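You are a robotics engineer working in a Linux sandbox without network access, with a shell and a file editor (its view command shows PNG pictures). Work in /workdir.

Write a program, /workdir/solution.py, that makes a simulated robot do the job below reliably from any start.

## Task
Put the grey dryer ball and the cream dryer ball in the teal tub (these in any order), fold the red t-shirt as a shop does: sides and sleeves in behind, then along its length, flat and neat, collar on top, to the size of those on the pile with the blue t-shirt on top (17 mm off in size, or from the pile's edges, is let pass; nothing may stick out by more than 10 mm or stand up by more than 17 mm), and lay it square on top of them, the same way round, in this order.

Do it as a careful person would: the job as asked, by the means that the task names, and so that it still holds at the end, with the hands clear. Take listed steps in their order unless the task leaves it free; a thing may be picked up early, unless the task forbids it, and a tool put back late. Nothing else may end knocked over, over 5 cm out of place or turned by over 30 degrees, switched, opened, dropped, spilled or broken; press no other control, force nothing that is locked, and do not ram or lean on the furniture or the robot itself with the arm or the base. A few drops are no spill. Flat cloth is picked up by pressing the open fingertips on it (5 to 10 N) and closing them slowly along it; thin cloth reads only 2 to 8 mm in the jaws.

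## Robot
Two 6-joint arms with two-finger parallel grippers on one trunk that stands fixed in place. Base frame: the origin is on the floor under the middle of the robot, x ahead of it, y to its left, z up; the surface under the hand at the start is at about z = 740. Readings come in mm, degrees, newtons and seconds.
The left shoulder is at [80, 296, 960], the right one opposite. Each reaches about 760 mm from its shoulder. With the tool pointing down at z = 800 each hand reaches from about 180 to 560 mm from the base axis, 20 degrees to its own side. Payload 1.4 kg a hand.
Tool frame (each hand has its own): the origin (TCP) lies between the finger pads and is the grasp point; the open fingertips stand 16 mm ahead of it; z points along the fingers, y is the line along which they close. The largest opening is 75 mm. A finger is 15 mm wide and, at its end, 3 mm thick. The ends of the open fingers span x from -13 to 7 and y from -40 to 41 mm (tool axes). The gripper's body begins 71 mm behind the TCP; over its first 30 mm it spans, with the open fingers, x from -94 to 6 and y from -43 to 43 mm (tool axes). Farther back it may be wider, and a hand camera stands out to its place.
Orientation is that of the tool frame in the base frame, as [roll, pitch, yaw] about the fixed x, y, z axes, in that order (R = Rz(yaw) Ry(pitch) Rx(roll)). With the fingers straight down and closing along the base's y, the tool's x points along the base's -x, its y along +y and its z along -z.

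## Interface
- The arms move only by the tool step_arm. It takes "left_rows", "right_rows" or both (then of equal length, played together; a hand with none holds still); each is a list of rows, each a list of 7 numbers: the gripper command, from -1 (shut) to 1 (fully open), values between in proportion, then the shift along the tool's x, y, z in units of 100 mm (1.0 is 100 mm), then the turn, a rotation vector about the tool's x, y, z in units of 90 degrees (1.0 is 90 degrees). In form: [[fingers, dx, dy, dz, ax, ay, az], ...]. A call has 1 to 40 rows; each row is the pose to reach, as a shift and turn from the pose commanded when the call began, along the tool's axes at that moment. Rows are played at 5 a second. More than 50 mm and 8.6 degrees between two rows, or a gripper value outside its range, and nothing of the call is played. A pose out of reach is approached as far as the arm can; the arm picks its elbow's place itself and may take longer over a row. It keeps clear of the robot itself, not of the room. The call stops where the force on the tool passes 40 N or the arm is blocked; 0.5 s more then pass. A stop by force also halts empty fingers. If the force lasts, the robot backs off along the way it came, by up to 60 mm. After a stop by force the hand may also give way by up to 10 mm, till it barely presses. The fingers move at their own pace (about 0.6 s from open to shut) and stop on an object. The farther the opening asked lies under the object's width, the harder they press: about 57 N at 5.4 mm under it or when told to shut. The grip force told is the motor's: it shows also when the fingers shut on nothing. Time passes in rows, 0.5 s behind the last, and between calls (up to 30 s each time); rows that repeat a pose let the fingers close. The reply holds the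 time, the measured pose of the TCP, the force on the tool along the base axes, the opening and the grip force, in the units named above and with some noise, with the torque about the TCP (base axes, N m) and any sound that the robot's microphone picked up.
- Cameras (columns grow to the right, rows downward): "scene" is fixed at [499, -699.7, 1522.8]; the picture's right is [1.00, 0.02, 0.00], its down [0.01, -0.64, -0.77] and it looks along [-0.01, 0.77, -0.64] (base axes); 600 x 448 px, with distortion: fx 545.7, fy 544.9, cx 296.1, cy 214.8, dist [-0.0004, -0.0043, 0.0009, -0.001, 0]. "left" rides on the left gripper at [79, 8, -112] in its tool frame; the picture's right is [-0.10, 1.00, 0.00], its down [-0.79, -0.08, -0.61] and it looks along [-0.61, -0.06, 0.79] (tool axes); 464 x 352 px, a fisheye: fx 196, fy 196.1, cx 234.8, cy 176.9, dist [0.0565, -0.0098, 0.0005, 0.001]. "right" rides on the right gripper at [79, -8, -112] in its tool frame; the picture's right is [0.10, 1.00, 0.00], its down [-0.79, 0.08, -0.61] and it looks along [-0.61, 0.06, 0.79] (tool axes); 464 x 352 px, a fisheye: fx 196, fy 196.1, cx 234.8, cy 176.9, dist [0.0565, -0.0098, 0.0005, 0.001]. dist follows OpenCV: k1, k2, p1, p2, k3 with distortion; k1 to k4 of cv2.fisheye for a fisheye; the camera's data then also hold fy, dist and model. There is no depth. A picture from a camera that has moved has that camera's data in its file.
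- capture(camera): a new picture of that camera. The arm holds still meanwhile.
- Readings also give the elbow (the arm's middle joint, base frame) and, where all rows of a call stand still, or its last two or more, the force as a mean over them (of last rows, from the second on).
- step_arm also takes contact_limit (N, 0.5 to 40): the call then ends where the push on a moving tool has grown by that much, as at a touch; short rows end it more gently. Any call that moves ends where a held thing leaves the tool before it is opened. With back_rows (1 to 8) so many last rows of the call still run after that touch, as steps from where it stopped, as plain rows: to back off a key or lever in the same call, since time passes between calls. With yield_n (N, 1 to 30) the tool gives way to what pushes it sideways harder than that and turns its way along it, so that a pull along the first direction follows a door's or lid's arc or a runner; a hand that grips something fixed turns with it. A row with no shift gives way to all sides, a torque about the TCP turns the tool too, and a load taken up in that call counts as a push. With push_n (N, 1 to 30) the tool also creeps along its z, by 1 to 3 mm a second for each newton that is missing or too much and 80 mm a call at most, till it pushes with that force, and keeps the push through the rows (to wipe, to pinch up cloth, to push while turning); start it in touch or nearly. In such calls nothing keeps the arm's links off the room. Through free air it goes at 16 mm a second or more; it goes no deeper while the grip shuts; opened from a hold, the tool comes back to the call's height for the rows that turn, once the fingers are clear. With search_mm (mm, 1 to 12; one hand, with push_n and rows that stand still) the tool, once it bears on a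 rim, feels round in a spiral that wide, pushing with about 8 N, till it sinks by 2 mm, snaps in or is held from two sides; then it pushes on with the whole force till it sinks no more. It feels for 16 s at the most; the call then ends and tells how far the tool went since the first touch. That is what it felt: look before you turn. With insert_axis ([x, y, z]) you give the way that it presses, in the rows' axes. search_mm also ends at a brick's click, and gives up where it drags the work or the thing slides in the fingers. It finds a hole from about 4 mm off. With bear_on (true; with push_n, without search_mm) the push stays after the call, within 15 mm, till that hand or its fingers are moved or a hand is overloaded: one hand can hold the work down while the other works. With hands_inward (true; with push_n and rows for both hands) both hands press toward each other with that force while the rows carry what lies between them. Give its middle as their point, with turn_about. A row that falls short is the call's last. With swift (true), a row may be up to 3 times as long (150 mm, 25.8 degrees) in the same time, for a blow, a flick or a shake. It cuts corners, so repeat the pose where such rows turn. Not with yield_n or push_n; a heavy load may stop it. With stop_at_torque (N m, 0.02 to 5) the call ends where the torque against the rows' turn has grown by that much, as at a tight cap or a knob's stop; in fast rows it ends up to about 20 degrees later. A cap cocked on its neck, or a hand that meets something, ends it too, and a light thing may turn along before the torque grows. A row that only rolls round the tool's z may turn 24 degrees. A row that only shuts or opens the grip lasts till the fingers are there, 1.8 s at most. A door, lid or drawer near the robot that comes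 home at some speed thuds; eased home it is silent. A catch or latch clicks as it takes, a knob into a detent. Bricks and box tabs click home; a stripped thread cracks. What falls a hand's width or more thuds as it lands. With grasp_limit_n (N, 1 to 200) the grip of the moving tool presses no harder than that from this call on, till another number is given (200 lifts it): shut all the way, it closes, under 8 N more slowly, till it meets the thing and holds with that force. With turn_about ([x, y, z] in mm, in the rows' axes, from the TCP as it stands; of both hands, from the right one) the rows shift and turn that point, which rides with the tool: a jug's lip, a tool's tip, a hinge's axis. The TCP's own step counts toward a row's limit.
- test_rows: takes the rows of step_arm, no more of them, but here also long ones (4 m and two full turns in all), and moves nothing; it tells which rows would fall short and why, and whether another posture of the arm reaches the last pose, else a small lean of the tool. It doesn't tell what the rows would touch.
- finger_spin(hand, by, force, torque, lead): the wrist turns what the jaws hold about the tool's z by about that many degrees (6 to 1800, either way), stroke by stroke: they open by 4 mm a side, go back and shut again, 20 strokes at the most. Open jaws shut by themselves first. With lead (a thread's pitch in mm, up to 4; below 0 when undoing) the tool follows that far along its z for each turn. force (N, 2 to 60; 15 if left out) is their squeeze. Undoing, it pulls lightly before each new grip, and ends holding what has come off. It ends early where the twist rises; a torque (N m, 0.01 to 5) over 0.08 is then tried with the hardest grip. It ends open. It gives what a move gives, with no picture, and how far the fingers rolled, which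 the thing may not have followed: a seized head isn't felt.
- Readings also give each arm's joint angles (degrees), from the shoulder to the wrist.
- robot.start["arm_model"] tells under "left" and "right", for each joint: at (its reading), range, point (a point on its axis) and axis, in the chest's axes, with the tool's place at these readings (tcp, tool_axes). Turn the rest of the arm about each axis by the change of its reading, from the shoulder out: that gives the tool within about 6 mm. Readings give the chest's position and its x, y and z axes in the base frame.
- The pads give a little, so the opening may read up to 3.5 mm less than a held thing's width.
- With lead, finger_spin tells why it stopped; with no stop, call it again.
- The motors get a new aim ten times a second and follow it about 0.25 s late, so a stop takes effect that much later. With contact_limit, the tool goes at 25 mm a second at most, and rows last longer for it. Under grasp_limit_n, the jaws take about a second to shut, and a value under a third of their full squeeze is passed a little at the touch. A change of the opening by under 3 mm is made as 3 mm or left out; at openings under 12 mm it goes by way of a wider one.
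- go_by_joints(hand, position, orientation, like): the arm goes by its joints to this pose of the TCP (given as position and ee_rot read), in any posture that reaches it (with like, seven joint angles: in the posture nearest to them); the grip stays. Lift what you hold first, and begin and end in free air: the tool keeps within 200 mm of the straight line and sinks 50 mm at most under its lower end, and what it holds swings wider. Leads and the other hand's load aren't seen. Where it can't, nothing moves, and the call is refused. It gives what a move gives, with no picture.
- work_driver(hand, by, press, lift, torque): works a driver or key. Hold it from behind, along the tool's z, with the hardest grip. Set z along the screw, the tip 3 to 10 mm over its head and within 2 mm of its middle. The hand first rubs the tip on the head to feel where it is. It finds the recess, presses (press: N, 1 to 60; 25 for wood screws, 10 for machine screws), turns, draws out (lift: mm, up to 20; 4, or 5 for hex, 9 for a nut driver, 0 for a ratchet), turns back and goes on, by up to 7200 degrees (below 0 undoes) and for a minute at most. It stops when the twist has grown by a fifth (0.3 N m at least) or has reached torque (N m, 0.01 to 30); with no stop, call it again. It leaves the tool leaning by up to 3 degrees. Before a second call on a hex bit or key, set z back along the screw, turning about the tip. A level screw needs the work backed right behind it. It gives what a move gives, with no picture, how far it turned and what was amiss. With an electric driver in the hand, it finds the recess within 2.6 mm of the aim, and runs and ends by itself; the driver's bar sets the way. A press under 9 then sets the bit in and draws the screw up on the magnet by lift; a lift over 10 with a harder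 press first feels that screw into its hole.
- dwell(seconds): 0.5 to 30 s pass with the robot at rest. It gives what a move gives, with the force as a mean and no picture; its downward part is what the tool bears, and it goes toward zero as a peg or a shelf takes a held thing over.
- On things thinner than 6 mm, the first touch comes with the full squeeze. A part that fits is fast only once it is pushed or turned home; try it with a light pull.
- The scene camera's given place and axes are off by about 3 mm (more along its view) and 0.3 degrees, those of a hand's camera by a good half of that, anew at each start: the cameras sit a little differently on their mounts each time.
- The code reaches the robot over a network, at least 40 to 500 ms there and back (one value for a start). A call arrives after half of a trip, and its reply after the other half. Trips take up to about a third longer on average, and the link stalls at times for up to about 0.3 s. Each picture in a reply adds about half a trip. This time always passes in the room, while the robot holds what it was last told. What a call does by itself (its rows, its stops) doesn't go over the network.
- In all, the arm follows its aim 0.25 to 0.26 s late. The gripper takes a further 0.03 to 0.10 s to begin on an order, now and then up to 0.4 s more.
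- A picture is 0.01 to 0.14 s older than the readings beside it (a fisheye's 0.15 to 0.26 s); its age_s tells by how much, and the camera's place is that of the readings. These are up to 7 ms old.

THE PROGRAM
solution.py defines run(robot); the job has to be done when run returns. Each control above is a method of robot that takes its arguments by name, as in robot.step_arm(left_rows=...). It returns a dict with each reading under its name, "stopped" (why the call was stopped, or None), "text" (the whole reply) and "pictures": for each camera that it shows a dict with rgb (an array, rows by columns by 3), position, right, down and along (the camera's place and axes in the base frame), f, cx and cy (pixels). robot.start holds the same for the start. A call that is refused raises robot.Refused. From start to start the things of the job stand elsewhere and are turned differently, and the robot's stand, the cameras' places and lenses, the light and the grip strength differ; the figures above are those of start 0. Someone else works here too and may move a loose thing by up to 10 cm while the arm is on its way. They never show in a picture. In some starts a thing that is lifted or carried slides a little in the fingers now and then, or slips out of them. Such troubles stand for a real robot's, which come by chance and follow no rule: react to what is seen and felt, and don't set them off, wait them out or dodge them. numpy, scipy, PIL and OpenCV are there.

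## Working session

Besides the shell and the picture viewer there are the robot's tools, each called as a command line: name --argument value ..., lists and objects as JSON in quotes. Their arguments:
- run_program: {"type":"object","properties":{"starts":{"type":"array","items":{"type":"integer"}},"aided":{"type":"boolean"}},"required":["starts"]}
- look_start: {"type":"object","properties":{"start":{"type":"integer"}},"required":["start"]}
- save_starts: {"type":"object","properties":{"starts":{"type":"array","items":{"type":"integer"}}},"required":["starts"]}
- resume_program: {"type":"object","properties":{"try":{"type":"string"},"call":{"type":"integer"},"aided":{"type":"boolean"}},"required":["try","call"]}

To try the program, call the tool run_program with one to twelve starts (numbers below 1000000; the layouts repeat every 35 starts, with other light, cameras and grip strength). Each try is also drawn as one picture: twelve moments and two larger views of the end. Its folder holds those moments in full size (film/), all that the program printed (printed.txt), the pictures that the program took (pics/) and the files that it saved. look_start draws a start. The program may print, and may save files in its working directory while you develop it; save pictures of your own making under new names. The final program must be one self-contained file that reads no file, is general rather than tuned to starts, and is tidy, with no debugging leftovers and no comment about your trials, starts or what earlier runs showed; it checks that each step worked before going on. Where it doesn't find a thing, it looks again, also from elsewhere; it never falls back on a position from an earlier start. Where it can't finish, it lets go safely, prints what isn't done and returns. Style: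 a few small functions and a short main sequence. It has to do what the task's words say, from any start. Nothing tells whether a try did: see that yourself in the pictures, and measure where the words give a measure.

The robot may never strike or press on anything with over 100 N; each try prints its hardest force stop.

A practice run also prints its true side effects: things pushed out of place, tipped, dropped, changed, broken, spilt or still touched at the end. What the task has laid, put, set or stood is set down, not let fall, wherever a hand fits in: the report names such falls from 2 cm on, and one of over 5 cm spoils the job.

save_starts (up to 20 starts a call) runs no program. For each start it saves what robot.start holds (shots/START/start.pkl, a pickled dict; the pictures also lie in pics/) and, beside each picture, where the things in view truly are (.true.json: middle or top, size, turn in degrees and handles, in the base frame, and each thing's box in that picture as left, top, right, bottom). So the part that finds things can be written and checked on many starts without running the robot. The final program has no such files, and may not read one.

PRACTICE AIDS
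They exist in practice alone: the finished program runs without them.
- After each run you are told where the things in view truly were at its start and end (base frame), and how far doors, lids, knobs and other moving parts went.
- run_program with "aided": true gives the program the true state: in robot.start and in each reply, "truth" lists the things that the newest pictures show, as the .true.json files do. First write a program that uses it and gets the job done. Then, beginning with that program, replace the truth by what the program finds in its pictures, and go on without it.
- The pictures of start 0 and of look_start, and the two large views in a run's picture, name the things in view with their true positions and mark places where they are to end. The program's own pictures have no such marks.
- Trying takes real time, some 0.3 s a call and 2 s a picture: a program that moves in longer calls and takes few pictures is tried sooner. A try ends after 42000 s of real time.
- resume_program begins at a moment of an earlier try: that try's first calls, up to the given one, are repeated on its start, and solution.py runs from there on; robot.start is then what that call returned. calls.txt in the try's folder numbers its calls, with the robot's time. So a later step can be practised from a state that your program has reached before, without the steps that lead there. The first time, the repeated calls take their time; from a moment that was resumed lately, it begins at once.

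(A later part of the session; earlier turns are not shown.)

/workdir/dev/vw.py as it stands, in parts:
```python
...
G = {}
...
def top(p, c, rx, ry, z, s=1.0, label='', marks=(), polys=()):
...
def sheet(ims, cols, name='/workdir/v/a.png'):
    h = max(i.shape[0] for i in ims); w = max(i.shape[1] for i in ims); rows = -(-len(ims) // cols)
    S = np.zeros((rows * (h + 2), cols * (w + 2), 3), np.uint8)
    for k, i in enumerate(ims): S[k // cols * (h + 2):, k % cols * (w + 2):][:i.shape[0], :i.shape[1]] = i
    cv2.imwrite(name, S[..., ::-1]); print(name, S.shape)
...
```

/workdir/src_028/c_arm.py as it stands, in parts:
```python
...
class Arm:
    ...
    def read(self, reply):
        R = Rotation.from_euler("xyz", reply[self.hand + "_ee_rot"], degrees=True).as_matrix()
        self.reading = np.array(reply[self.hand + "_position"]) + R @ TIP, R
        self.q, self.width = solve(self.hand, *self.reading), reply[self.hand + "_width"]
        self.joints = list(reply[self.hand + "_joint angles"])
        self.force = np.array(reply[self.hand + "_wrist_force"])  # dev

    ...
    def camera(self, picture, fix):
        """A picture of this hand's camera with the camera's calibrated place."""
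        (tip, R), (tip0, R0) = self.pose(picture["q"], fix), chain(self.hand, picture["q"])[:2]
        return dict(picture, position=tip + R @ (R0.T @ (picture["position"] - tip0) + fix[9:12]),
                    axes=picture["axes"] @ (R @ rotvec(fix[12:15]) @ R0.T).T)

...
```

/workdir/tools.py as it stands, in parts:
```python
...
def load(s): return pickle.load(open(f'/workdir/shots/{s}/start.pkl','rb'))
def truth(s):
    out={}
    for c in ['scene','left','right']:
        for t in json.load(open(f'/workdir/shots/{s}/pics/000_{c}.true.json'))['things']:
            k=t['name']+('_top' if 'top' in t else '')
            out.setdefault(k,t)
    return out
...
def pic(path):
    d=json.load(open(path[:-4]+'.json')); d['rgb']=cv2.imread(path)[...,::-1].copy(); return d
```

run_program --starts '[537,538,539,540,541,542,543,544,545,546,547,548]' --aided false

```text
start 537: the program ran to its end; ended at 414 s after 190 calls; force stops 0; side effects: none; picture: runs/028_start537/film.png
truly, at the start (base frame, mm): grey dryer ball middle [476.0, 268.0, 764.0], turned -104.0 degrees; teal tub top [520.0, 380.0, 744.0], turned -90.0 degrees; cream dryer ball middle [676.0, -262.0, 764.0], turned -1.0 degrees; red t-shirt middle [506.0, 30.0, 742.0], its own corners (two of the hem, then the upper outer ends) [[274.0, -137.0, 742.0], [275.0, 196.0, 742.0], [621.0, 282.0, 743.0], [621.0, -223.0, 743.0]], the middle of its top edge [709.0, 30.0, 742.0], 100% lying open; folded blue t-shirt middle [381.0, -299.0, 771.0], turned -88.0 degrees; folded yellow t-shirt middle [379.0, -295.0, 750.0], turned -91.0 degrees; teal tub middle [520.0, 380.0, 762.0], turned -90.0 degrees
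truly, at the end (base frame, mm): grey dryer ball middle [471.0, 382.0, 768.0], turned -50.0 degrees; teal tub top [520.0, 380.0, 744.0], turned -90.0 degrees; cream dryer ball middle [560.0, 388.0, 769.0], turned 52.0 degrees; red t-shirt middle [374.0, -298.0, 793.0], its own corners (two of the hem, then the upper outer ends) [[449.0, -276.0, 790.0], [451.0, -323.0, 790.0], [428.0, -256.0, 791.0], [427.0, -349.0, 798.0]], the middle of its top edge [493.0, -297.0, 783.0], 27% lying open; folded blue t-shirt middle [381.0, -298.0, 771.0], turned -88.0 degrees; folded yellow t-shirt middle [379.0, -295.0, 750.0], turned -91.0 degrees; teal tub middle [520.0, 380.0, 762.0], turned -90.0 degrees

start 538: the program ran to its end; ended at 408 s after 180 calls; force stops 0; side effects: none; picture: runs/028_start538/film.png
truly, at the start (base frame, mm): grey dryer ball middle [286.0, 153.0, 764.0], turned -114.0 degrees; teal tub top [420.0, 280.0, 744.0], turned -90.0 degrees; cream dryer ball middle [613.0, -303.0, 764.0], turned 95.0 degrees; red t-shirt middle [406.0, -70.0, 742.0], its own corners (two of the hem, then the upper outer ends) [[174.0, -237.0, 742.0], [175.0, 96.0, 742.0], [521.0, 182.0, 743.0], [521.0, -323.0, 743.0]], the middle of its top edge [609.0, -70.0, 742.0], 100% lying open; folded blue t-shirt middle [293.0, -447.0, 771.0], turned -85.0 degrees; folded yellow t-shirt middle [294.0, -441.0, 750.0], turned -88.0 degrees; teal tub middle [420.0, 280.0, 762.0], turned -90.0 degrees
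truly, at the end (base frame, mm): grey dryer ball middle [468.0, 279.0, 768.0], turned -82.0 degrees; teal tub top [420.0, 280.0, 744.0], turned -90.0 degrees; cream dryer ball middle [370.0, 276.0, 769.0], turned 173.0 degrees; red t-shirt middle [293.0, -444.0, 792.0], its own corners (two of the hem, then the upper outer ends) [[345.0, -417.0, 790.0], [359.0, -450.0, 790.0], [335.0, -385.0, 797.0], [359.0, -479.0, 792.0]], the middle of its top edge [414.0, -442.0, 768.0], 29% lying open; folded blue t-shirt middle [293.0, -447.0, 771.0], turned -85.0 degrees; folded yellow t-shirt middle [294.0, -441.0, 750.0], turned -88.0 degrees; teal tub middle [420.0, 280.0, 762.0], turned -90.0 degrees

start 539: the program ran to its end; ended at 495 s after 195 calls; force stops 0; side effects: none; picture: runs/028_start539/film.png
truly, at the start (base frame, mm): grey dryer ball middle [385.0, 136.0, 764.0], turned -58.0 degrees; teal tub top [520.0, 230.0, 744.0], turned -90.0 degrees; cream dryer ball middle [658.0, -459.0, 764.0], turned -160.0 degrees; red t-shirt middle [506.0, -120.0, 742.0], its own corners (two of the hem, then the upper outer ends) [[274.0, -287.0, 742.0], [275.0, 46.0, 742.0], [621.0, 132.0, 743.0], [621.0, -373.0, 743.0]], the middle of its top edge [709.0, -120.0, 742.0], 100% lying open; folded blue t-shirt middle [391.0, -489.0, 771.0], turned -83.0 degrees; folded yellow t-shirt middle [391.0, -482.0, 750.0], turned -85.0 degrees; teal tub middle [520.0, 230.0, 762.0], turned -90.0 degrees
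truly, at the end (base frame, mm): grey dryer ball middle [571.0, 227.0, 769.0], turned -32.0 degrees; teal tub top [520.0, 230.0, 744.0], turned -90.0 degrees; cream dryer ball middle [478.0, 233.0, 769.0], turned -46.0 degrees; red t-shirt middle [393.0, -485.0, 792.0], its own corners (two of the hem, then the upper outer ends) [[468.0, -453.0, 790.0], [470.0, -502.0, 790.0], [437.0, -430.0, 796.0], [418.0, -493.0, 786.0]], the middle of its top edge [508.0, -467.0, 777.0], 29% lying open; folded blue t-shirt middle [391.0, -489.0, 771.0], turned -83.0 degrees; folded yellow t-shirt middle [391.0, -482.0, 750.0], turned -85.0 degrees; teal tub middle [520.0, 230.0, 762.0], turned -90.0 degrees

start 540: the program ran to its end; ended at 413 s after 180 calls; force stops 0; side effects: none; picture: runs/028_start540/film.png
truly, at the start (base frame, mm): grey dryer ball middle [343.0, 161.0, 764.0], turned -110.0 degrees; teal tub top [520.0, 280.0, 744.0], turned -90.0 degrees; cream dryer ball middle [685.0, -429.0, 764.0], turned 177.0 degrees; red t-shirt middle [506.0, -70.0, 742.0], its own corners (two of the hem, then the upper outer ends) [[274.0, -237.0, 742.0], [275.0, 96.0, 742.0], [621.0, 182.0, 743.0], [621.0, -323.0, 743.0]], the middle of its top edge [709.0, -70.0, 742.0], 100% lying open; folded blue t-shirt middle [390.0, -438.0, 771.0], turned -85.0 degrees; folded yellow t-shirt middle [391.0, -431.0, 750.0], turned -87.0 degrees; teal tub middle [520.0, 280.0, 762.0], turned -90.0 degrees
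truly, at the end (base frame, mm): grey dryer ball middle [562.0, 279.0, 768.0], turned -83.0 degrees; teal tub top [520.0, 280.0, 744.0], turned -90.0 degrees; cream dryer ball middle [479.0, 281.0, 769.0], turned -83.0 degrees; red t-shirt middle [391.0, -438.0, 792.0], its own corners (two of the hem, then the upper outer ends) [[466.0, -411.0, 791.0], [466.0, -462.0, 790.0], [435.0, -389.0, 796.0], [427.0, -456.0, 786.0]], the middle of its top edge [509.0, -429.0, 778.0], 30% lying open; folded blue t-shirt middle [390.0, -438.0, 771.0], turned -85.0 degrees; folded yellow t-shirt middle [391.0, -431.0, 750.0], turned -87.0 degrees; teal tub middle [520.0, 280.0, 762.0], turned -90.0 degrees

start 541: the program ran to its end; ended at 431 s after 188 calls; force stops 0; side effects: none; picture: runs/028_start541/film.png
truly, at the start (base frame, mm): grey dryer ball middle [307.0, 191.0, 764.0], turned -98.0 degrees; teal tub top [420.0, 330.0, 744.0], turned -90.0 degrees; cream dryer ball middle [479.0, -375.0, 764.0], turned -97.0 degrees; red t-shirt middle [406.0, -20.0, 742.0], its own corners (two of the hem, then the upper outer ends) [[174.0, -187.0, 742.0], [175.0, 146.0, 742.0], [521.0, 232.0, 743.0], [521.0, -273.0, 743.0]], the middle of its top edge [609.0, -20.0, 742.0], 100% lying open; folded blue t-shirt middle [289.0, -389.0, 771.0], turned -88.0 degrees; teal tub middle [420.0, 330.0, 762.0], turned -90.0 degrees; folded yellow t-shirt middle [287.0, -386.0, 750.0], turned -91.0 degrees
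truly, at the end (base frame, mm): grey dryer ball middle [454.0, 332.0, 768.0], turned -78.0 degrees; teal tub top [420.0, 330.0, 744.0], turned -90.0 degrees; cream dryer ball middle [370.0, 331.0, 769.0], turned -10.0 degrees; red t-shirt middle [279.0, -385.0, 794.0], its own corners (two of the hem, then the upper outer ends) [[344.0, -354.0, 790.0], [352.0, -398.0, 790.0], [328.0, -338.0, 806.0], [295.0, -392.0, 786.0]], the middle of its top edge [403.0, -382.0, 783.0], 29% lying open; folded blue t-shirt middle [288.0, -389.0, 771.0], turned -88.0 degrees; folded yellow t-shirt middle [287.0, -386.0, 750.0], turned -91.0 degrees; teal tub middle [420.0, 330.0, 762.0], turned -90.0 degrees

start 542: the program ran to its end; ended at 426 s after 182 calls; force stops 0; side effects: none; picture: runs/028_start542/film.png
truly, at the start (base frame, mm): grey dryer ball middle [296.0, 147.0, 764.0], turned -125.0 degrees; teal tub top [470.0, 280.0, 744.0], turned -90.0 degrees; cream dryer ball middle [619.0, -357.0, 764.0], turned -89.0 degrees; red t-shirt middle [456.0, -70.0, 742.0], its own corners (two of the hem, then the upper outer ends) [[224.0, -237.0, 742.0], [225.0, 96.0, 742.0], [571.0, 182.0, 743.0], [571.0, -323.0, 743.0]], the middle of its top edge [659.0, -70.0, 742.0], 100% lying open; folded blue t-shirt middle [336.0, -433.0, 771.0], turned -87.0 degrees; folded yellow t-shirt middle [335.0, -429.0, 750.0], turned -90.0 degrees; teal tub middle [470.0, 280.0, 762.0], turned -90.0 degrees
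truly, at the end (base frame, mm): grey dryer ball middle [516.0, 280.0, 768.0], turned -92.0 degrees; teal tub top [469.0, 280.0, 744.0], turned -90.0 degrees; cream dryer ball middle [419.0, 280.0, 770.0], turned -9.0 degrees; red t-shirt middle [336.0, -426.0, 792.0], its own corners (two of the hem, then the upper outer ends) [[410.0, -389.0, 790.0], [422.0, -432.0, 792.0], [378.0, -378.0, 798.0], [394.0, -461.0, 790.0]], the middle of its top edge [451.0, -428.0, 781.0], 29% lying open; folded blue t-shirt middle [336.0, -433.0, 771.0], turned -87.0 degrees; folded yellow t-shirt middle [335.0, -429.0, 750.0], turned -90.0 degrees; teal tub middle [469.0, 280.0, 762.0], turned -90.0 degrees

start 543: the program ran to its end; ended at 430 s after 180 calls; force stops 0; side effects: none; picture: runs/028_start543/film.png
truly, at the start (base frame, mm): grey dryer ball middle [443.0, 239.0, 764.0], turned -64.0 degrees; teal tub top [520.0, 380.0, 744.0], turned -90.0 degrees; cream dryer ball middle [611.0, -406.0, 764.0], turned -10.0 degrees; red t-shirt middle [506.0, 30.0, 742.0], its own corners (two of the hem, then the upper outer ends) [[274.0, -137.0, 742.0], [275.0, 196.0, 742.0], [621.0, 282.0, 743.0], [621.0, -223.0, 743.0]], the middle of its top edge [709.0, 30.0, 742.0], 100% lying open; folded blue t-shirt middle [396.0, -331.0, 771.0], turned -89.0 degrees; folded yellow t-shirt middle [394.0, -328.0, 750.0], turned -92.0 degrees; teal tub middle [520.0, 380.0, 762.0], turned -90.0 degrees
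truly, at the end (base frame, mm): grey dryer ball middle [564.0, 380.0, 768.0], turned -56.0 degrees; teal tub top [520.0, 380.0, 744.0], turned -90.0 degrees; cream dryer ball middle [472.0, 371.0, 768.0], turned 77.0 degrees; red t-shirt middle [391.0, -331.0, 792.0], its own corners (two of the hem, then the upper outer ends) [[448.0, -305.0, 790.0], [455.0, -342.0, 790.0], [459.0, -290.0, 788.0], [453.0, -378.0, 797.0]], the middle of its top edge [515.0, -339.0, 778.0], 30% lying open; folded blue t-shirt middle [396.0, -331.0, 771.0], turned -89.0 degrees; folded yellow t-shirt middle [394.0, -328.0, 750.0], turned -92.0 degrees; teal tub middle [520.0, 380.0, 762.0], turned -90.0 degrees

start 544: the program ran to its end; ended at 404 s after 180 calls; force stops 0; side effects: none; picture: runs/028_start544/film.png
truly, at the start (base frame, mm): grey dryer ball middle [341.0, 332.0, 764.0], turned -97.0 degrees; teal tub top [420.0, 430.0, 744.0], turned -90.0 degrees; cream dryer ball middle [581.0, -208.0, 764.0], turned -102.0 degrees; red t-shirt middle [406.0, 80.0, 742.0], its own corners (two of the hem, then the upper outer ends) [[174.0, -87.0, 742.0], [175.0, 246.0, 742.0], [521.0, 332.0, 743.0], [521.0, -173.0, 743.0]], the middle of its top edge [609.0, 80.0, 742.0], 100% lying open; folded blue t-shirt middle [288.0, -283.0, 771.0], turned -89.0 degrees; folded yellow t-shirt middle [286.0, -280.0, 750.0], turned -91.0 degrees; teal tub middle [420.0, 430.0, 762.0], turned -90.0 degrees
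truly, at the end (base frame, mm): grey dryer ball middle [469.0, 432.0, 768.0], turned -127.0 degrees; teal tub top [420.0, 430.0, 744.0], turned -90.0 degrees; cream dryer ball middle [371.0, 430.0, 768.0], turned -33.0 degrees; red t-shirt middle [275.0, -282.0, 794.0], its own corners (two of the hem, then the upper outer ends) [[339.0, -258.0, 792.0], [340.0, -292.0, 789.0], [303.0, -307.0, 790.0], [329.0, -331.0, 795.0]], the middle of its top edge [398.0, -271.0, 783.0], 28% lying open; folded blue t-shirt middle [288.0, -283.0, 771.0], turned -89.0 degrees; teal tub middle [420.0, 430.0, 762.0], turned -90.0 degrees; folded yellow t-shirt middle [286.0, -280.0, 750.0], turned -91.0 degrees

start 545: the program ran to its end; ended at 456 s after 184 calls; force stops 0; side effects: none; picture: runs/028_start545/film.png
truly, at the start (base frame, mm): grey dryer ball middle [279.0, 193.0, 764.0], turned -88.0 degrees; teal tub top [420.0, 330.0, 744.0], turned -90.0 degrees; cream dryer ball middle [476.0, -408.0, 764.0], turned -123.0 degrees; red t-shirt middle [406.0, -20.0, 742.0], its own corners (two of the hem, then the upper outer ends) [[174.0, -187.0, 742.0], [175.0, 146.0, 742.0], [521.0, 232.0, 743.0], [521.0, -273.0, 743.0]], the middle of its top edge [609.0, -20.0, 742.0], 100% lying open; folded blue t-shirt middle [284.0, -393.0, 771.0], turned -90.0 degrees; folded yellow t-shirt middle [282.0, -390.0, 750.0], turned -92.0 degrees; teal tub middle [420.0, 330.0, 762.0], turned -90.0 degrees
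truly, at the end (base frame, mm): grey dryer ball middle [376.0, 331.0, 768.0], turned -60.0 degrees; cream dryer ball middle [468.0, 338.0, 769.0], turned -34.0 degrees; red t-shirt middle [280.0, -390.0, 794.0], its own corners (two of the hem, then the upper outer ends) [[359.0, -367.0, 791.0], [360.0, -404.0, 790.0], [323.0, -339.0, 803.0], [264.0, -381.0, 791.0]], the middle of its top edge [398.0, -385.0, 782.0], 28% lying open; folded blue t-shirt middle [284.0, -393.0, 771.0], turned -90.0 degrees; folded yellow t-shirt middle [282.0, -390.0, 750.0], turned -92.0 degrees; teal tub middle [420.0, 330.0, 762.0], turned -90.0 degrees

start 546: the program ran to its end; ended at 415 s after 190 calls; force stops 0; side effects: none; picture: runs/028_start546/film.png
truly, at the start (base frame, mm): grey dryer ball middle [367.0, 169.0, 764.0], turned -113.0 degrees; teal tub top [470.0, 280.0, 744.0], turned -90.0 degrees; cream dryer ball middle [394.0, -300.0, 764.0], turned -102.0 degrees; red t-shirt middle [456.0, -70.0, 742.0], its own corners (two of the hem, then the upper outer ends) [[224.0, -237.0, 742.0], [225.0, 96.0, 742.0], [571.0, 182.0, 743.0], [571.0, -323.0, 743.0]], the middle of its top edge [659.0, -70.0, 742.0], 100% lying open; teal tub middle [470.0, 280.0, 762.0], turned -90.0 degrees
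truly, at the end (base frame, mm): grey dryer ball middle [506.0, 282.0, 768.0], turned -115.0 degrees; teal tub top [470.0, 280.0, 744.0], turned -90.0 degrees; cream dryer ball middle [420.0, 280.0, 769.0], turned -21.0 degrees; red t-shirt middle [324.0, -481.0, 792.0], its own corners (two of the hem, then the upper outer ends) [[401.0, -458.0, 791.0], [404.0, -505.0, 791.0], [389.0, -461.0, 790.0], [308.0, -447.0, 797.0]], the middle of its top edge [441.0, -491.0, 783.0], 30% lying open; folded blue t-shirt middle [328.0, -479.0, 771.0], turned -89.0 degrees; folded yellow t-shirt middle [326.0, -476.0, 750.0], turned -92.0 degrees; teal tub middle [470.0, 280.0, 762.0], turned -90.0 degrees

start 547: the program ran to its end; ended at 421 s after 201 calls; force stops 0; side effects: none; picture: runs/028_start547/film.png
truly, at the start (base frame, mm): grey dryer ball middle [432.0, 159.0, 764.0], turned -87.0 degrees; teal tub top [470.0, 280.0, 744.0], turned -90.0 degrees; cream dryer ball middle [599.0, -388.0, 764.0], turned -55.0 degrees; red t-shirt middle [456.0, -70.0, 742.0], its own corners (two of the hem, then the upper outer ends) [[224.0, -237.0, 742.0], [225.0, 96.0, 742.0], [571.0, 182.0, 743.0], [571.0, -323.0, 743.0]], the middle of its top edge [659.0, -70.0, 742.0], 100% lying open; folded blue t-shirt middle [328.0, -426.0, 771.0], turned -89.0 degrees; folded yellow t-shirt middle [327.0, -423.0, 750.0], turned -92.0 degrees; teal tub middle [470.0, 280.0, 762.0], turned -90.0 degrees
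truly, at the end (base frame, mm): grey dryer ball middle [423.0, 281.0, 768.0], turned -41.0 degrees; cream dryer ball middle [520.0, 265.0, 769.0], turned 16.0 degrees; red t-shirt middle [326.0, -430.0, 792.0], its own corners (two of the hem, then the upper outer ends) [[397.0, -423.0, 790.0], [387.0, -458.0, 790.0], [385.0, -388.0, 797.0], [364.0, -436.0, 787.0]], the middle of its top edge [448.0, -433.0, 780.0], 31% lying open; folded blue t-shirt middle [329.0, -426.0, 771.0], turned -89.0 degrees; folded yellow t-shirt middle [327.0, -423.0, 750.0], turned -92.0 degrees; teal tub middle [470.0, 280.0, 762.0], turned -90.0 degrees

start 548: the program ran to its end; ended at 453 s after 182 calls; force stops 0; side effects: none; picture: runs/028_start548/film.png
truly, at the start (base frame, mm): grey dryer ball middle [311.0, 214.0, 764.0], turned -118.0 degrees; teal tub top [420.0, 330.0, 744.0], turned -90.0 degrees; cream dryer ball middle [502.0, -330.0, 764.0], turned 121.0 degrees; red t-shirt middle [406.0, -20.0, 742.0], its own corners (two of the hem, then the upper outer ends) [[174.0, -187.0, 742.0], [175.0, 146.0, 742.0], [521.0, 232.0, 743.0], [521.0, -273.0, 743.0]], the middle of its top edge [609.0, -20.0, 742.0], 100% lying open; folded blue t-shirt middle [283.0, -366.0, 771.0], turned -89.0 degrees; teal tub middle [420.0, 330.0, 762.0], turned -90.0 degrees; folded yellow t-shirt middle [281.0, -362.0, 750.0], turned -91.0 degrees
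truly, at the end (base frame, mm): grey dryer ball middle [467.0, 329.0, 768.0], turned -74.0 degrees; teal tub top [420.0, 330.0, 744.0], turned -90.0 degrees; cream dryer ball middle [371.0, 330.0, 768.0], turned -153.0 degrees; red t-shirt middle [280.0, -363.0, 793.0], its own corners (two of the hem, then the upper outer ends) [[346.0, -340.0, 791.0], [345.0, -373.0, 790.0], [333.0, -318.0, 796.0], [318.0, -391.0, 790.0]], the middle of its top edge [403.0, -369.0, 779.0], 29% lying open; folded blue t-shirt middle [283.0, -366.0, 771.0], turned -89.0 degrees; folded yellow t-shirt middle [281.0, -362.0, 750.0], turned -91.0 degrees; teal tub middle [420.0, 330.0, 762.0], turned -90.0 degrees
```

```bash
cd /workdir && ls runs/028_start537 runs/028_start537/film && ls runs/028_start537/pics | tail -12 && cat runs/028_start537/pics/$(ls runs/028_start537/pics | grep json | tail -1); cat runs/028_start*/printed.txt; tail -5 runs/028_start537/calls.txt; cat tools.py | head -50
```

```text
runs/028_start537:
calls.txt
film
film.png
pics
printed.txt
solution.py

runs/028_start537/film:
00_0s.png
01_16s.png
02_38s.png
03_70s.png
04_91s.png
05_123s.png
06_140s.png
07_180s.png
08_225s.png
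09_288s.png
10_347s.png
11_414s.png
194_right.json
194_right.png
198_right.json
198_right.png
200_right.json
200_right.png
206_right.json
206_right.png
214_right.json
214_right.png
223_right.json
223_right.png
{"position": [391.5, -240.3, 1081.9], "right": [0.9939, 0.051, -0.0982], "down": [0.1018, -0.7686, 0.6315], "along": [-0.0433, -0.6376, -0.7691], "f": 196.0, "cx": 234.8, "cy": 176.9, "fy": 196.1, "dist": [0.0565, -0.0098, 0.0005, 0.001], "model": "fisheye", "age_s": 0.184}186 407.2 s step_arm
187 408.8 s step_arm
188 410.0 s step_arm
189 410.1 s capture
190 413.9 s step_arm
import pickle, json, numpy as np, cv2
def load(s): return pickle.load(open(f'/workdir/shots/{s}/start.pkl','rb'))
def truth(s):
    out={}
    for c in ['scene','left','right']:
        for t in json.load(open(f'/workdir/shots/{s}/pics/000_{c}.true.json'))['things']:
            k=t['name']+('_top' if 'top' in t else '')
            out.setdefault(k,t)
    return out
def save(name,rgb): cv2.imwrite(name,np.ascontiguousarray(rgb[...,::-1]))
def grid(ims,n):
    h=max(i.shape[0] for i in ims); w=max(i.shape[1] for i in ims)
    rows=(len(ims)+n-1)//n
    G=np.zeros((rows*h,n*w,3),np.uint8)
    for k,i in enumerate(ims): G[k//n*h:k//n*h+i.shape[0],k%n*w:k%n*w+i.shape[1]]=i
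    return G
def project(p,P):
    P=np.asarray(P,float); d=P-np.asarray(p['position'])
    x,y,z=d@np.asarray(p['right']),d@np.asarray(p['down']),d@np.asarray(p['along'])
    k=p['dist']
    if p['model']=='fisheye':
        r=np.hypot(x,y)+1e-9; t=np.arctan2(r,z); t2=t*t
        s=t*(1+t2*(k[0]+t2*(k[1]+t2*(k[2]+t2*k[3]))))/r
        u,v=x*s,y*s
    else:
        x,y=x/z,y/z; r2=x*x+y*y; s=1+r2*(k[0]+r2*(k[1]+r2*k[4]))
        u=x*s+2*k[2]*x*y+k[3]*(r2+2*x*x); v=y*s+k[2]*(r2+2*y*y)+2*k[3]*x*y
    return np.stack([p['cx']+p['f']*u,p['cy']+p['fy']*v],-1)
def ortho(p,x0,x1,y0,y1,z=742,res=1.0):
    xs=np.arange(x1,x0,-res); ys=np.arange(y1,y0,-res)
    X,Y=np.meshgrid(xs,ys,indexing='ij')
    uv=project(p,np.stack([X,Y,np.full_like(X,z,dtype=float)],-1)).astype(np.float32)
    return cv2.remap(p['rgb'],uv[...,0],uv[...,1],cv2.INTER_CUBIC)
def pic(path):
    d=json.load(open(path[:-4]+'.json')); d['rgb']=cv2.imread(path)[...,::-1].copy(); return d
```

View /workdir/runs/028_start544/film.png

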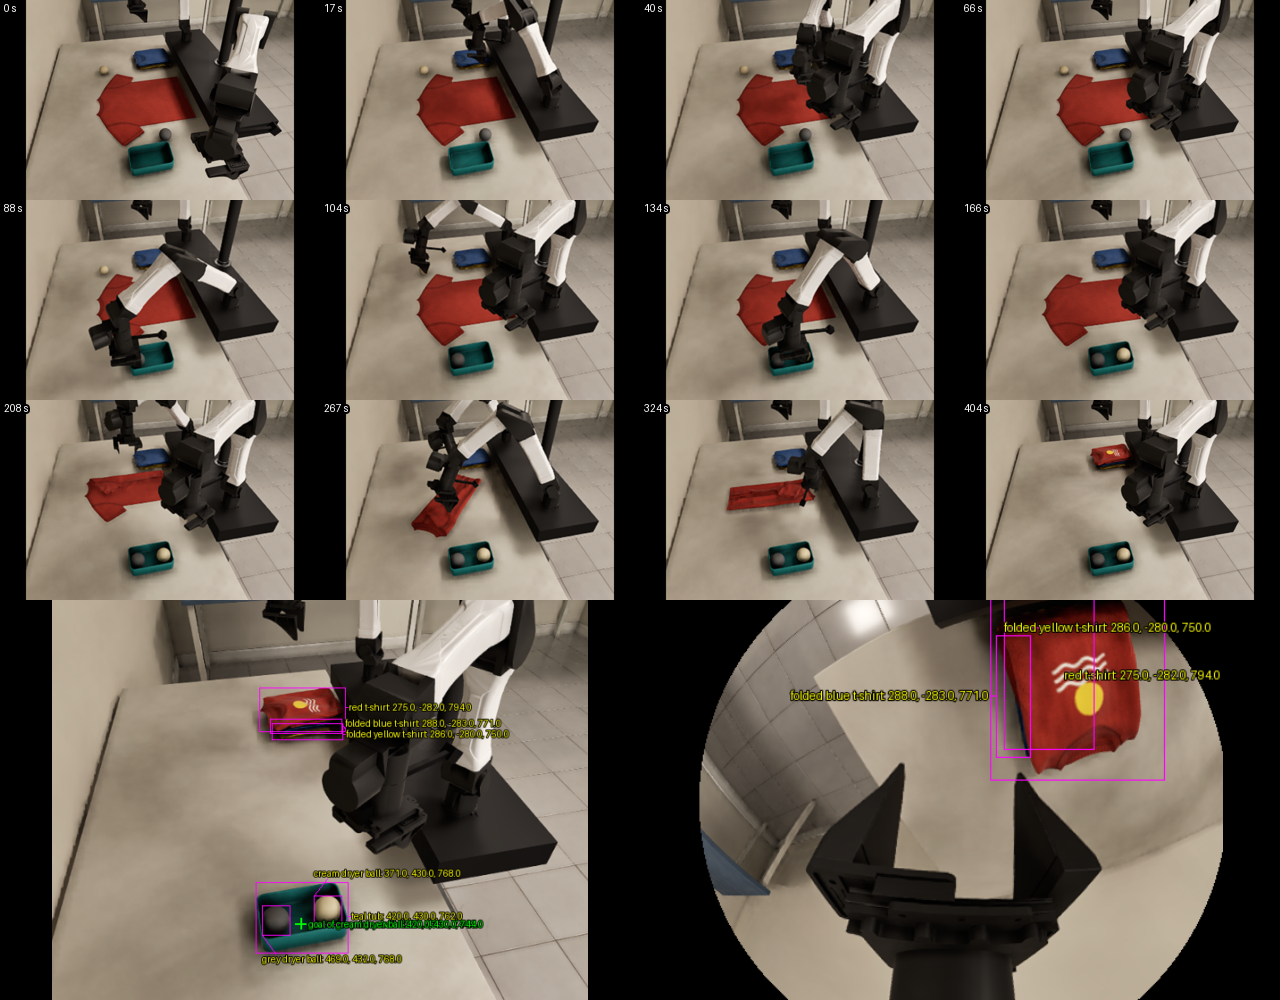

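save_starts --starts '[537,538,539,540,541,542,543,544,545,546,547,548]'

```text
shots/537: start.pkl, pics/000_scene.true.json, pics/000_right.true.json, pics/000_left.true.json
shots/538: start.pkl, pics/000_scene.true.json, pics/000_right.true.json, pics/000_left.true.json
shots/539: start.pkl, pics/000_scene.true.json, pics/000_right.true.json, pics/000_left.true.json
shots/540: start.pkl, pics/000_scene.true.json, pics/000_right.true.json, pics/000_left.true.json
shots/541: start.pkl, pics/000_scene.true.json, pics/000_right.true.json, pics/000_left.true.json
shots/542: start.pkl, pics/000_scene.true.json, pics/000_right.true.json, pics/000_left.true.json
shots/543: start.pkl, pics/000_scene.true.json, pics/000_right.true.json, pics/000_left.true.json
shots/544: start.pkl, pics/000_scene.true.json, pics/000_right.true.json, pics/000_left.true.json
shots/545: start.pkl, pics/000_scene.true.json, pics/000_right.true.json, pics/000_left.true.json
shots/546: start.pkl, pics/000_scene.true.json, pics/000_right.true.json, pics/000_left.true.json
shots/547: start.pkl, pics/000_scene.true.json, pics/000_right.true.json, pics/000_left.true.json
shots/548: start.pkl, pics/000_scene.true.json, pics/000_right.true.json, pics/000_left.true.json
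```

```bash
cd /workdir && ls runs/028_start537/pics | grep png | tr '\n' ' '; python - <<'E'
import sys; sys.path.insert(0,'/workdir')
import tools, json, numpy as np
from scipy.spatial.transform import Rotation as Ro
for s in (0,1,2,3):
    r=tools.load(s); R=Ro.from_euler('xyz',r['right_ee_rot'],degrees=True).as_matrix(); p=r['pictures']['right']
    print(s,(R.T@(np.array(p['position'])-r['right_position'])).round(2),(np.array([p['right'],p['down'],p['along']])@R).round(3).tolist())
print(json.dumps([t for t in json.load(open('/workdir/shots/0/pics/000_scene.true.json'))['things'] if 'blue' in t['name']]))
E
```

```text
000_left.png 000_right.png 000_scene.png 001_scene.png 004_scene.png 006_left.png 008_left.png 011_left.png 013_left.png 015_left.png 018_left.png 020_left.png 022_left.png 026_right.png 028_right.png 031_right.png 033_right.png 035_right.png 038_right.png 040_right.png 042_right.png 045_scene.png 047_right.png 050_right.png 052_scene.png 054_left.png 055_left.png 058_scene.png 060_right.png 071_left.png 076_left.png 081_left.png 082_left.png 085_scene.png 087_left.png 092_left.png 097_left.png 098_left.png 100_left.png 108_left.png 113_right.png 114_left.png 122_right.png 130_right.png 135_left.png 136_right.png 143_left.png 150_left.png 167_right.png 172_left.png 173_right.png 181_right.png 183_right.png 185_right.png 190_right.png 192_right.png 194_right.png 198_right.png 200_right.png 206_right.png 214_right.png 223_right.png 0 [  79.14   -9.23 -111.69] [[0.098, 0.995, 0.001], [-0.787, 0.078, -0.612], [-0.61, 0.059, 0.791]]
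1 [  78.47   -8.91 -111.85] [[0.098, 0.995, -0.001], [-0.787, 0.077, -0.612], [-0.609, 0.061, 0.791]]
2 [  79.37   -8.85 -111.79] [[0.098, 0.995, 0.0], [-0.787, 0.077, -0.612], [-0.609, 0.06, 0.791]]
3 [  78.16   -6.81 -111.9 ] [[0.098, 0.995, 0.0], [-0.787, 0.078, -0.613], [-0.61, 0.06, 0.79]]
[{"name": "folded blue t-shirt", "centre": [383.0, -317.0, 771.0], "size": [189.0, 229.0, 21.0], "yaw": -87.0, "tilt": 0, "foot_top_z": [761.0, 782.0], "box": [140, 382, 295, 450]}]
```

```bash
cd /workdir && cat > tmp/judge.py <<'E'
"""Measure a clean run's end from its own pictures: calibration replayed offline, compared with the true pile."""
import sys, glob, json, pickle; sys.path.insert(0,'/workdir/dev')
from vw import *
import tools
from scipy.spatial.transform import Rotation as Ro
from multiprocessing import Pool
np.set_printoptions(precision=0, suppress=True, linewidth=200)
run=sys.argv[1]
def one(s):
    start=tools.load(s)
    class Robot: pass
    rb=Robot(); rb.start=start; rig=G['Rig'](rb)
    def load(f):
        raw_=tools.pic(f); cam=f[:-4].split('_')[-1]; p=G['develop'](raw_); p['name']=f[-13:]; p['camera']=cam
        if cam=='scene': return p
        R0=Ro.from_euler('xyz',start[cam+'_ee_rot'],degrees=True).as_matrix(); p0=start['pictures'][cam]
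        off=R0.T@(np.array(p0['position'])-start[cam+'_position']); M=np.array([p0['right'],p0['down'],p0['along']])@R0
        R=Ro.from_matrix(p['axes'].T@M).as_matrix(); tip=p['position']-R@off+R@G['TIP']
        p['q']=G['solve'](cam,tip,R); G['hide_gripper'](p,tip,R,75,False); return p
    fs=sorted(glob.glob(f'/workdir/runs/{run}_start{s}/pics/*.png'))[3:]
    hands=[f for f in fs if 'scene' not in f]
    shots=[(rig.arm[p['camera']],p) for p in map(load,hands[:16])]
    T=tools.truth(s); oc=np.array(T['red t-shirt']['own_corners'])
    seen=G['find_flat_shirt'](load(fs[0]),load(fs[1])); true=np.array([*oc[:2,:2].mean(0),0])
    frame,cost=G['adjust'](rig,shots,true if seen is None else seen)
    arm=rig.arm['right']; cal=lambda f: (lambda p: arm.camera(p,arm.fix))(load(f))
    rights=[f for f in hands[16:] if 'right' in f]
    b=T.get('folded blue t-shirt',dict(centre=[327,-479],yaw=-89)); tp=np.array([*b['centre'][:2],b['yaw']+90.])
    # the pile as the same camera saw it from the same place, before the shirt was on it
    pile=None
    for f in rights[::-1]:
        p=cal(f)
        if p['position'][2]<1050: continue
        pile=G['find_shape'](p,'blue',G['mirrored'](G['PILE_HALF'],G['PILE_HALF']),776,tp,260)
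        if pile is not None and np.linalg.norm((pile-tp)[:2])<25: before=p; break
    p=cal(rights[-1]); f,size=G['find_packet'](p,G['shifted'](pile,-114),798)
    e=G['border'](p,'red',pile,260,798,dark=0.03); uw=G['local'](pile,e); lo,hi=np.percentile(uw,[0.3,99.7],axis=0)
    own=G['local'](G['shifted'](f,size[0]/2),e); l2,h2=np.percentile(own,[0.3,99.7],axis=0)
    line=f"{s} cal {cost:.0f} pile seen-true {pile-tp} | box {h2-l2} vs [229 189] | edges beyond pile: fold {-lo[0]-114.5:.0f} collar {hi[0]-114.5:.0f} right {-lo[1]-94.5:.0f} left {hi[1]-94.5:.0f} | turn {f[2]-pile[2]:.1f} | out of own oblong: fold {-l2[0]-size[0]/2:.0f} sides {-l2[1]-size[1]/2:.0f} {h2[1]-size[1]/2:.0f}"
    poly=[G['place'](pile,G['oblong'](229,189)[:,:2])]
    return line, np.hstack([top(before,pile,145,120,776,0.7,f'{s}',polys=poly)[:203], np.zeros((203,2,3),np.uint8)]), top(p,pile,150,130,798,1.25,f'{s}',polys=poly)
with Pool(6) as P: R=P.map(one,[int(s) for s in sys.argv[2].split(',')])
for r in R: print(r[0])
sheet([r[2] for r in R],4); sheet([r[1] for r in R],6,'/workdir/v/b.png')
E
time python tmp/judge.py 028 537,538,539,540,541,542,543,544,545,546,547,548
```

```text
multiprocessing.pool.RemoteTraceback: 
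"""
Traceback (most recent call last):
  File "/workdir/tmp/judge.py", line 36, in one
    p=cal(rights[-1]); f,size=G['find_packet'](p,G['shifted'](pile,-114),798)
                       ^^^^^^
TypeError: cannot unpack non-iterable NoneType object
"""

The above exception was the direct cause of the following exception:

Traceback (most recent call last):
  File "/workdir/tmp/judge.py", line 42, in <module>
    with Pool(6) as P: R=P.map(one,[int(s) for s in sys.argv[2].split(',')])
                         ~~~~~^^^^^^^^^^^^^^^^^^^^^^^^^^^^^^^^^^^^^^^^^^^^^^
TypeError: cannot unpack non-iterable NoneType object

real	1m29.801s
user	2m34.262s
sys	0m6.669s
```

View /workdir/v/a.png

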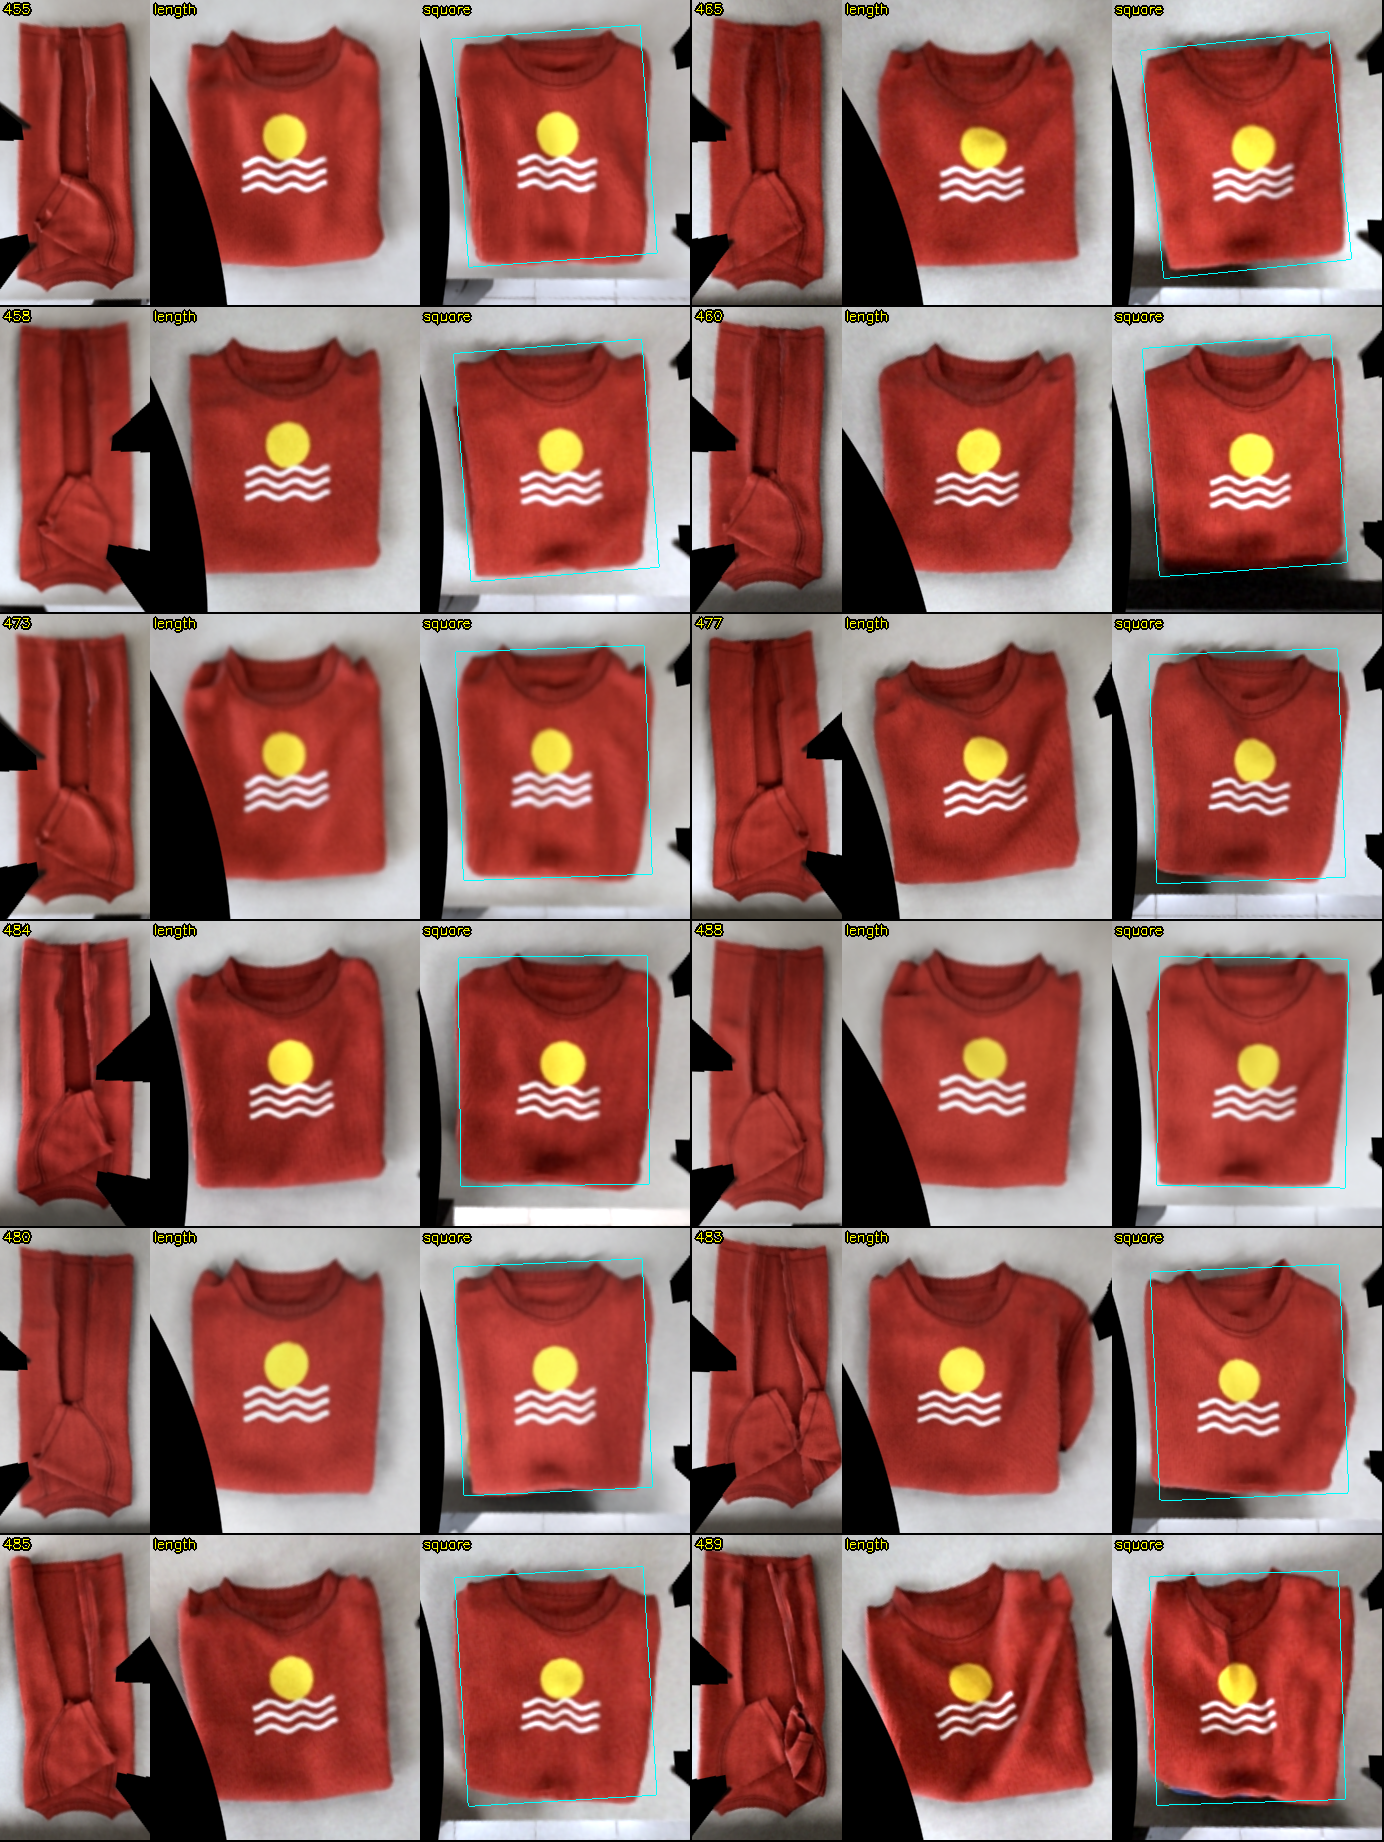

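```bash
cd /workdir && python - <<'E'
s=open('tmp/judge.py').read()
s=s.replace("""    p=cal(rights[-1]); f,size=G['find_packet'](p,G['shifted'](pile,-114),798)
""","""    p=cal(rights[-1]); found=G['find_packet'](p,G['shifted'](pile,-114),798)
    if found is None:
        return f"{s} NOT FOUND cal {cost:.0f} pile {pile} true {tp} {p['name']} at {p['position']}", raw(before,s=0.4), top(p,pile,150,130,798,1.25,f'{s}')
    f,size=found
""")
open('tmp/judge.py','w').write(s)
E
export OMP_NUM_THREADS=1 OPENBLAS_NUM_THREADS=1; time python tmp/judge.py 028 537,538,539,540,541,542,543,544,545,546,547,548
```

```text
537 cal 82 pile seen-true [ 4. -4.  1.] | box [229. 188.] vs [229 189] | edges beyond pile: fold 7 collar -5 right 4 left -4 | turn -2.1 | out of own oblong: fold 2 sides 3 6
538 cal 71 pile seen-true [-1. -3.  0.] | box [231. 190.] vs [229 189] | edges beyond pile: fold -0 collar 4 right -2 left 4 | turn 0.7 | out of own oblong: fold 3 sides 4 3
539 NOT FOUND cal 54 pile [ 388. -495.    8.] true [ 391. -489.    7.] 234_right.png at [ 394. -448. 1085.]
540 cal 50 pile seen-true [ 2. -6.  1.] | box [227. 203.] vs [229 189] | edges beyond pile: fold -5 collar 3 right 9 left 4 | turn -1.9 | out of own oblong: fold 3 sides 4 8
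541 cal 63 pile seen-true [-2. -1.  1.] | box [234. 199.] vs [229 189] | edges beyond pile: fold 2 collar 1 right 1 left 12 | turn 2.5 | out of own oblong: fold 3 sides 3 6
542 cal 55 pile seen-true [ 0. -6.  1.] | box [229. 196.] vs [229 189] | edges beyond pile: fold -3 collar 3 right -1 left 8 | turn 0.7 | out of own oblong: fold 4 sides 6 4
543 cal 54 pile seen-true [ 3. -6.  1.] | box [236. 194.] vs [229 189] | edges beyond pile: fold 8 collar 3 right 9 left -3 | turn -2.3 | out of own oblong: fold 1 sides 7 4
544 cal 76 pile seen-true [ 1. -3.  1.] | box [235. 188.] vs [229 189] | edges beyond pile: fold 9 collar -3 right -3 left 2 | turn 0.9 | out of own oblong: fold 2 sides 3 5
545 cal 63 pile seen-true [ 1. -6.  1.] | box [227. 194.] vs [229 189] | edges beyond pile: fold 1 collar -1 right -2 left 8 | turn 2.0 | out of own oblong: fold 5 sides 3 5
546 cal 69 pile seen-true [-3. -5.  0.] | box [226. 215.] vs [229 189] | edges beyond pile: fold 4 collar -2 right 15 left 12 | turn -3.2 | out of own oblong: fold 2 sides 6 12
547 cal 91 pile seen-true [ 4. -3.  1.] | box [230. 210.] vs [229 189] | edges beyond pile: fold 2 collar 5 right 10 left 11 | turn -2.9 | out of own oblong: fold 2 sides 5 10
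548 cal 75 pile seen-true [ 0. -8.  1.] | box [232. 194.] vs [229 189] | edges beyond pile: fold 1 collar 4 right 5 left 1 | turn -1.6 | out of own oblong: fold 3 sides 4 6
/workdir/v/a.png (1131, 1308, 3)
/workdir/v/b.png (410, 1128, 3)
real	1m9.657s
user	1m59.795s
sys	0m6.326s
```

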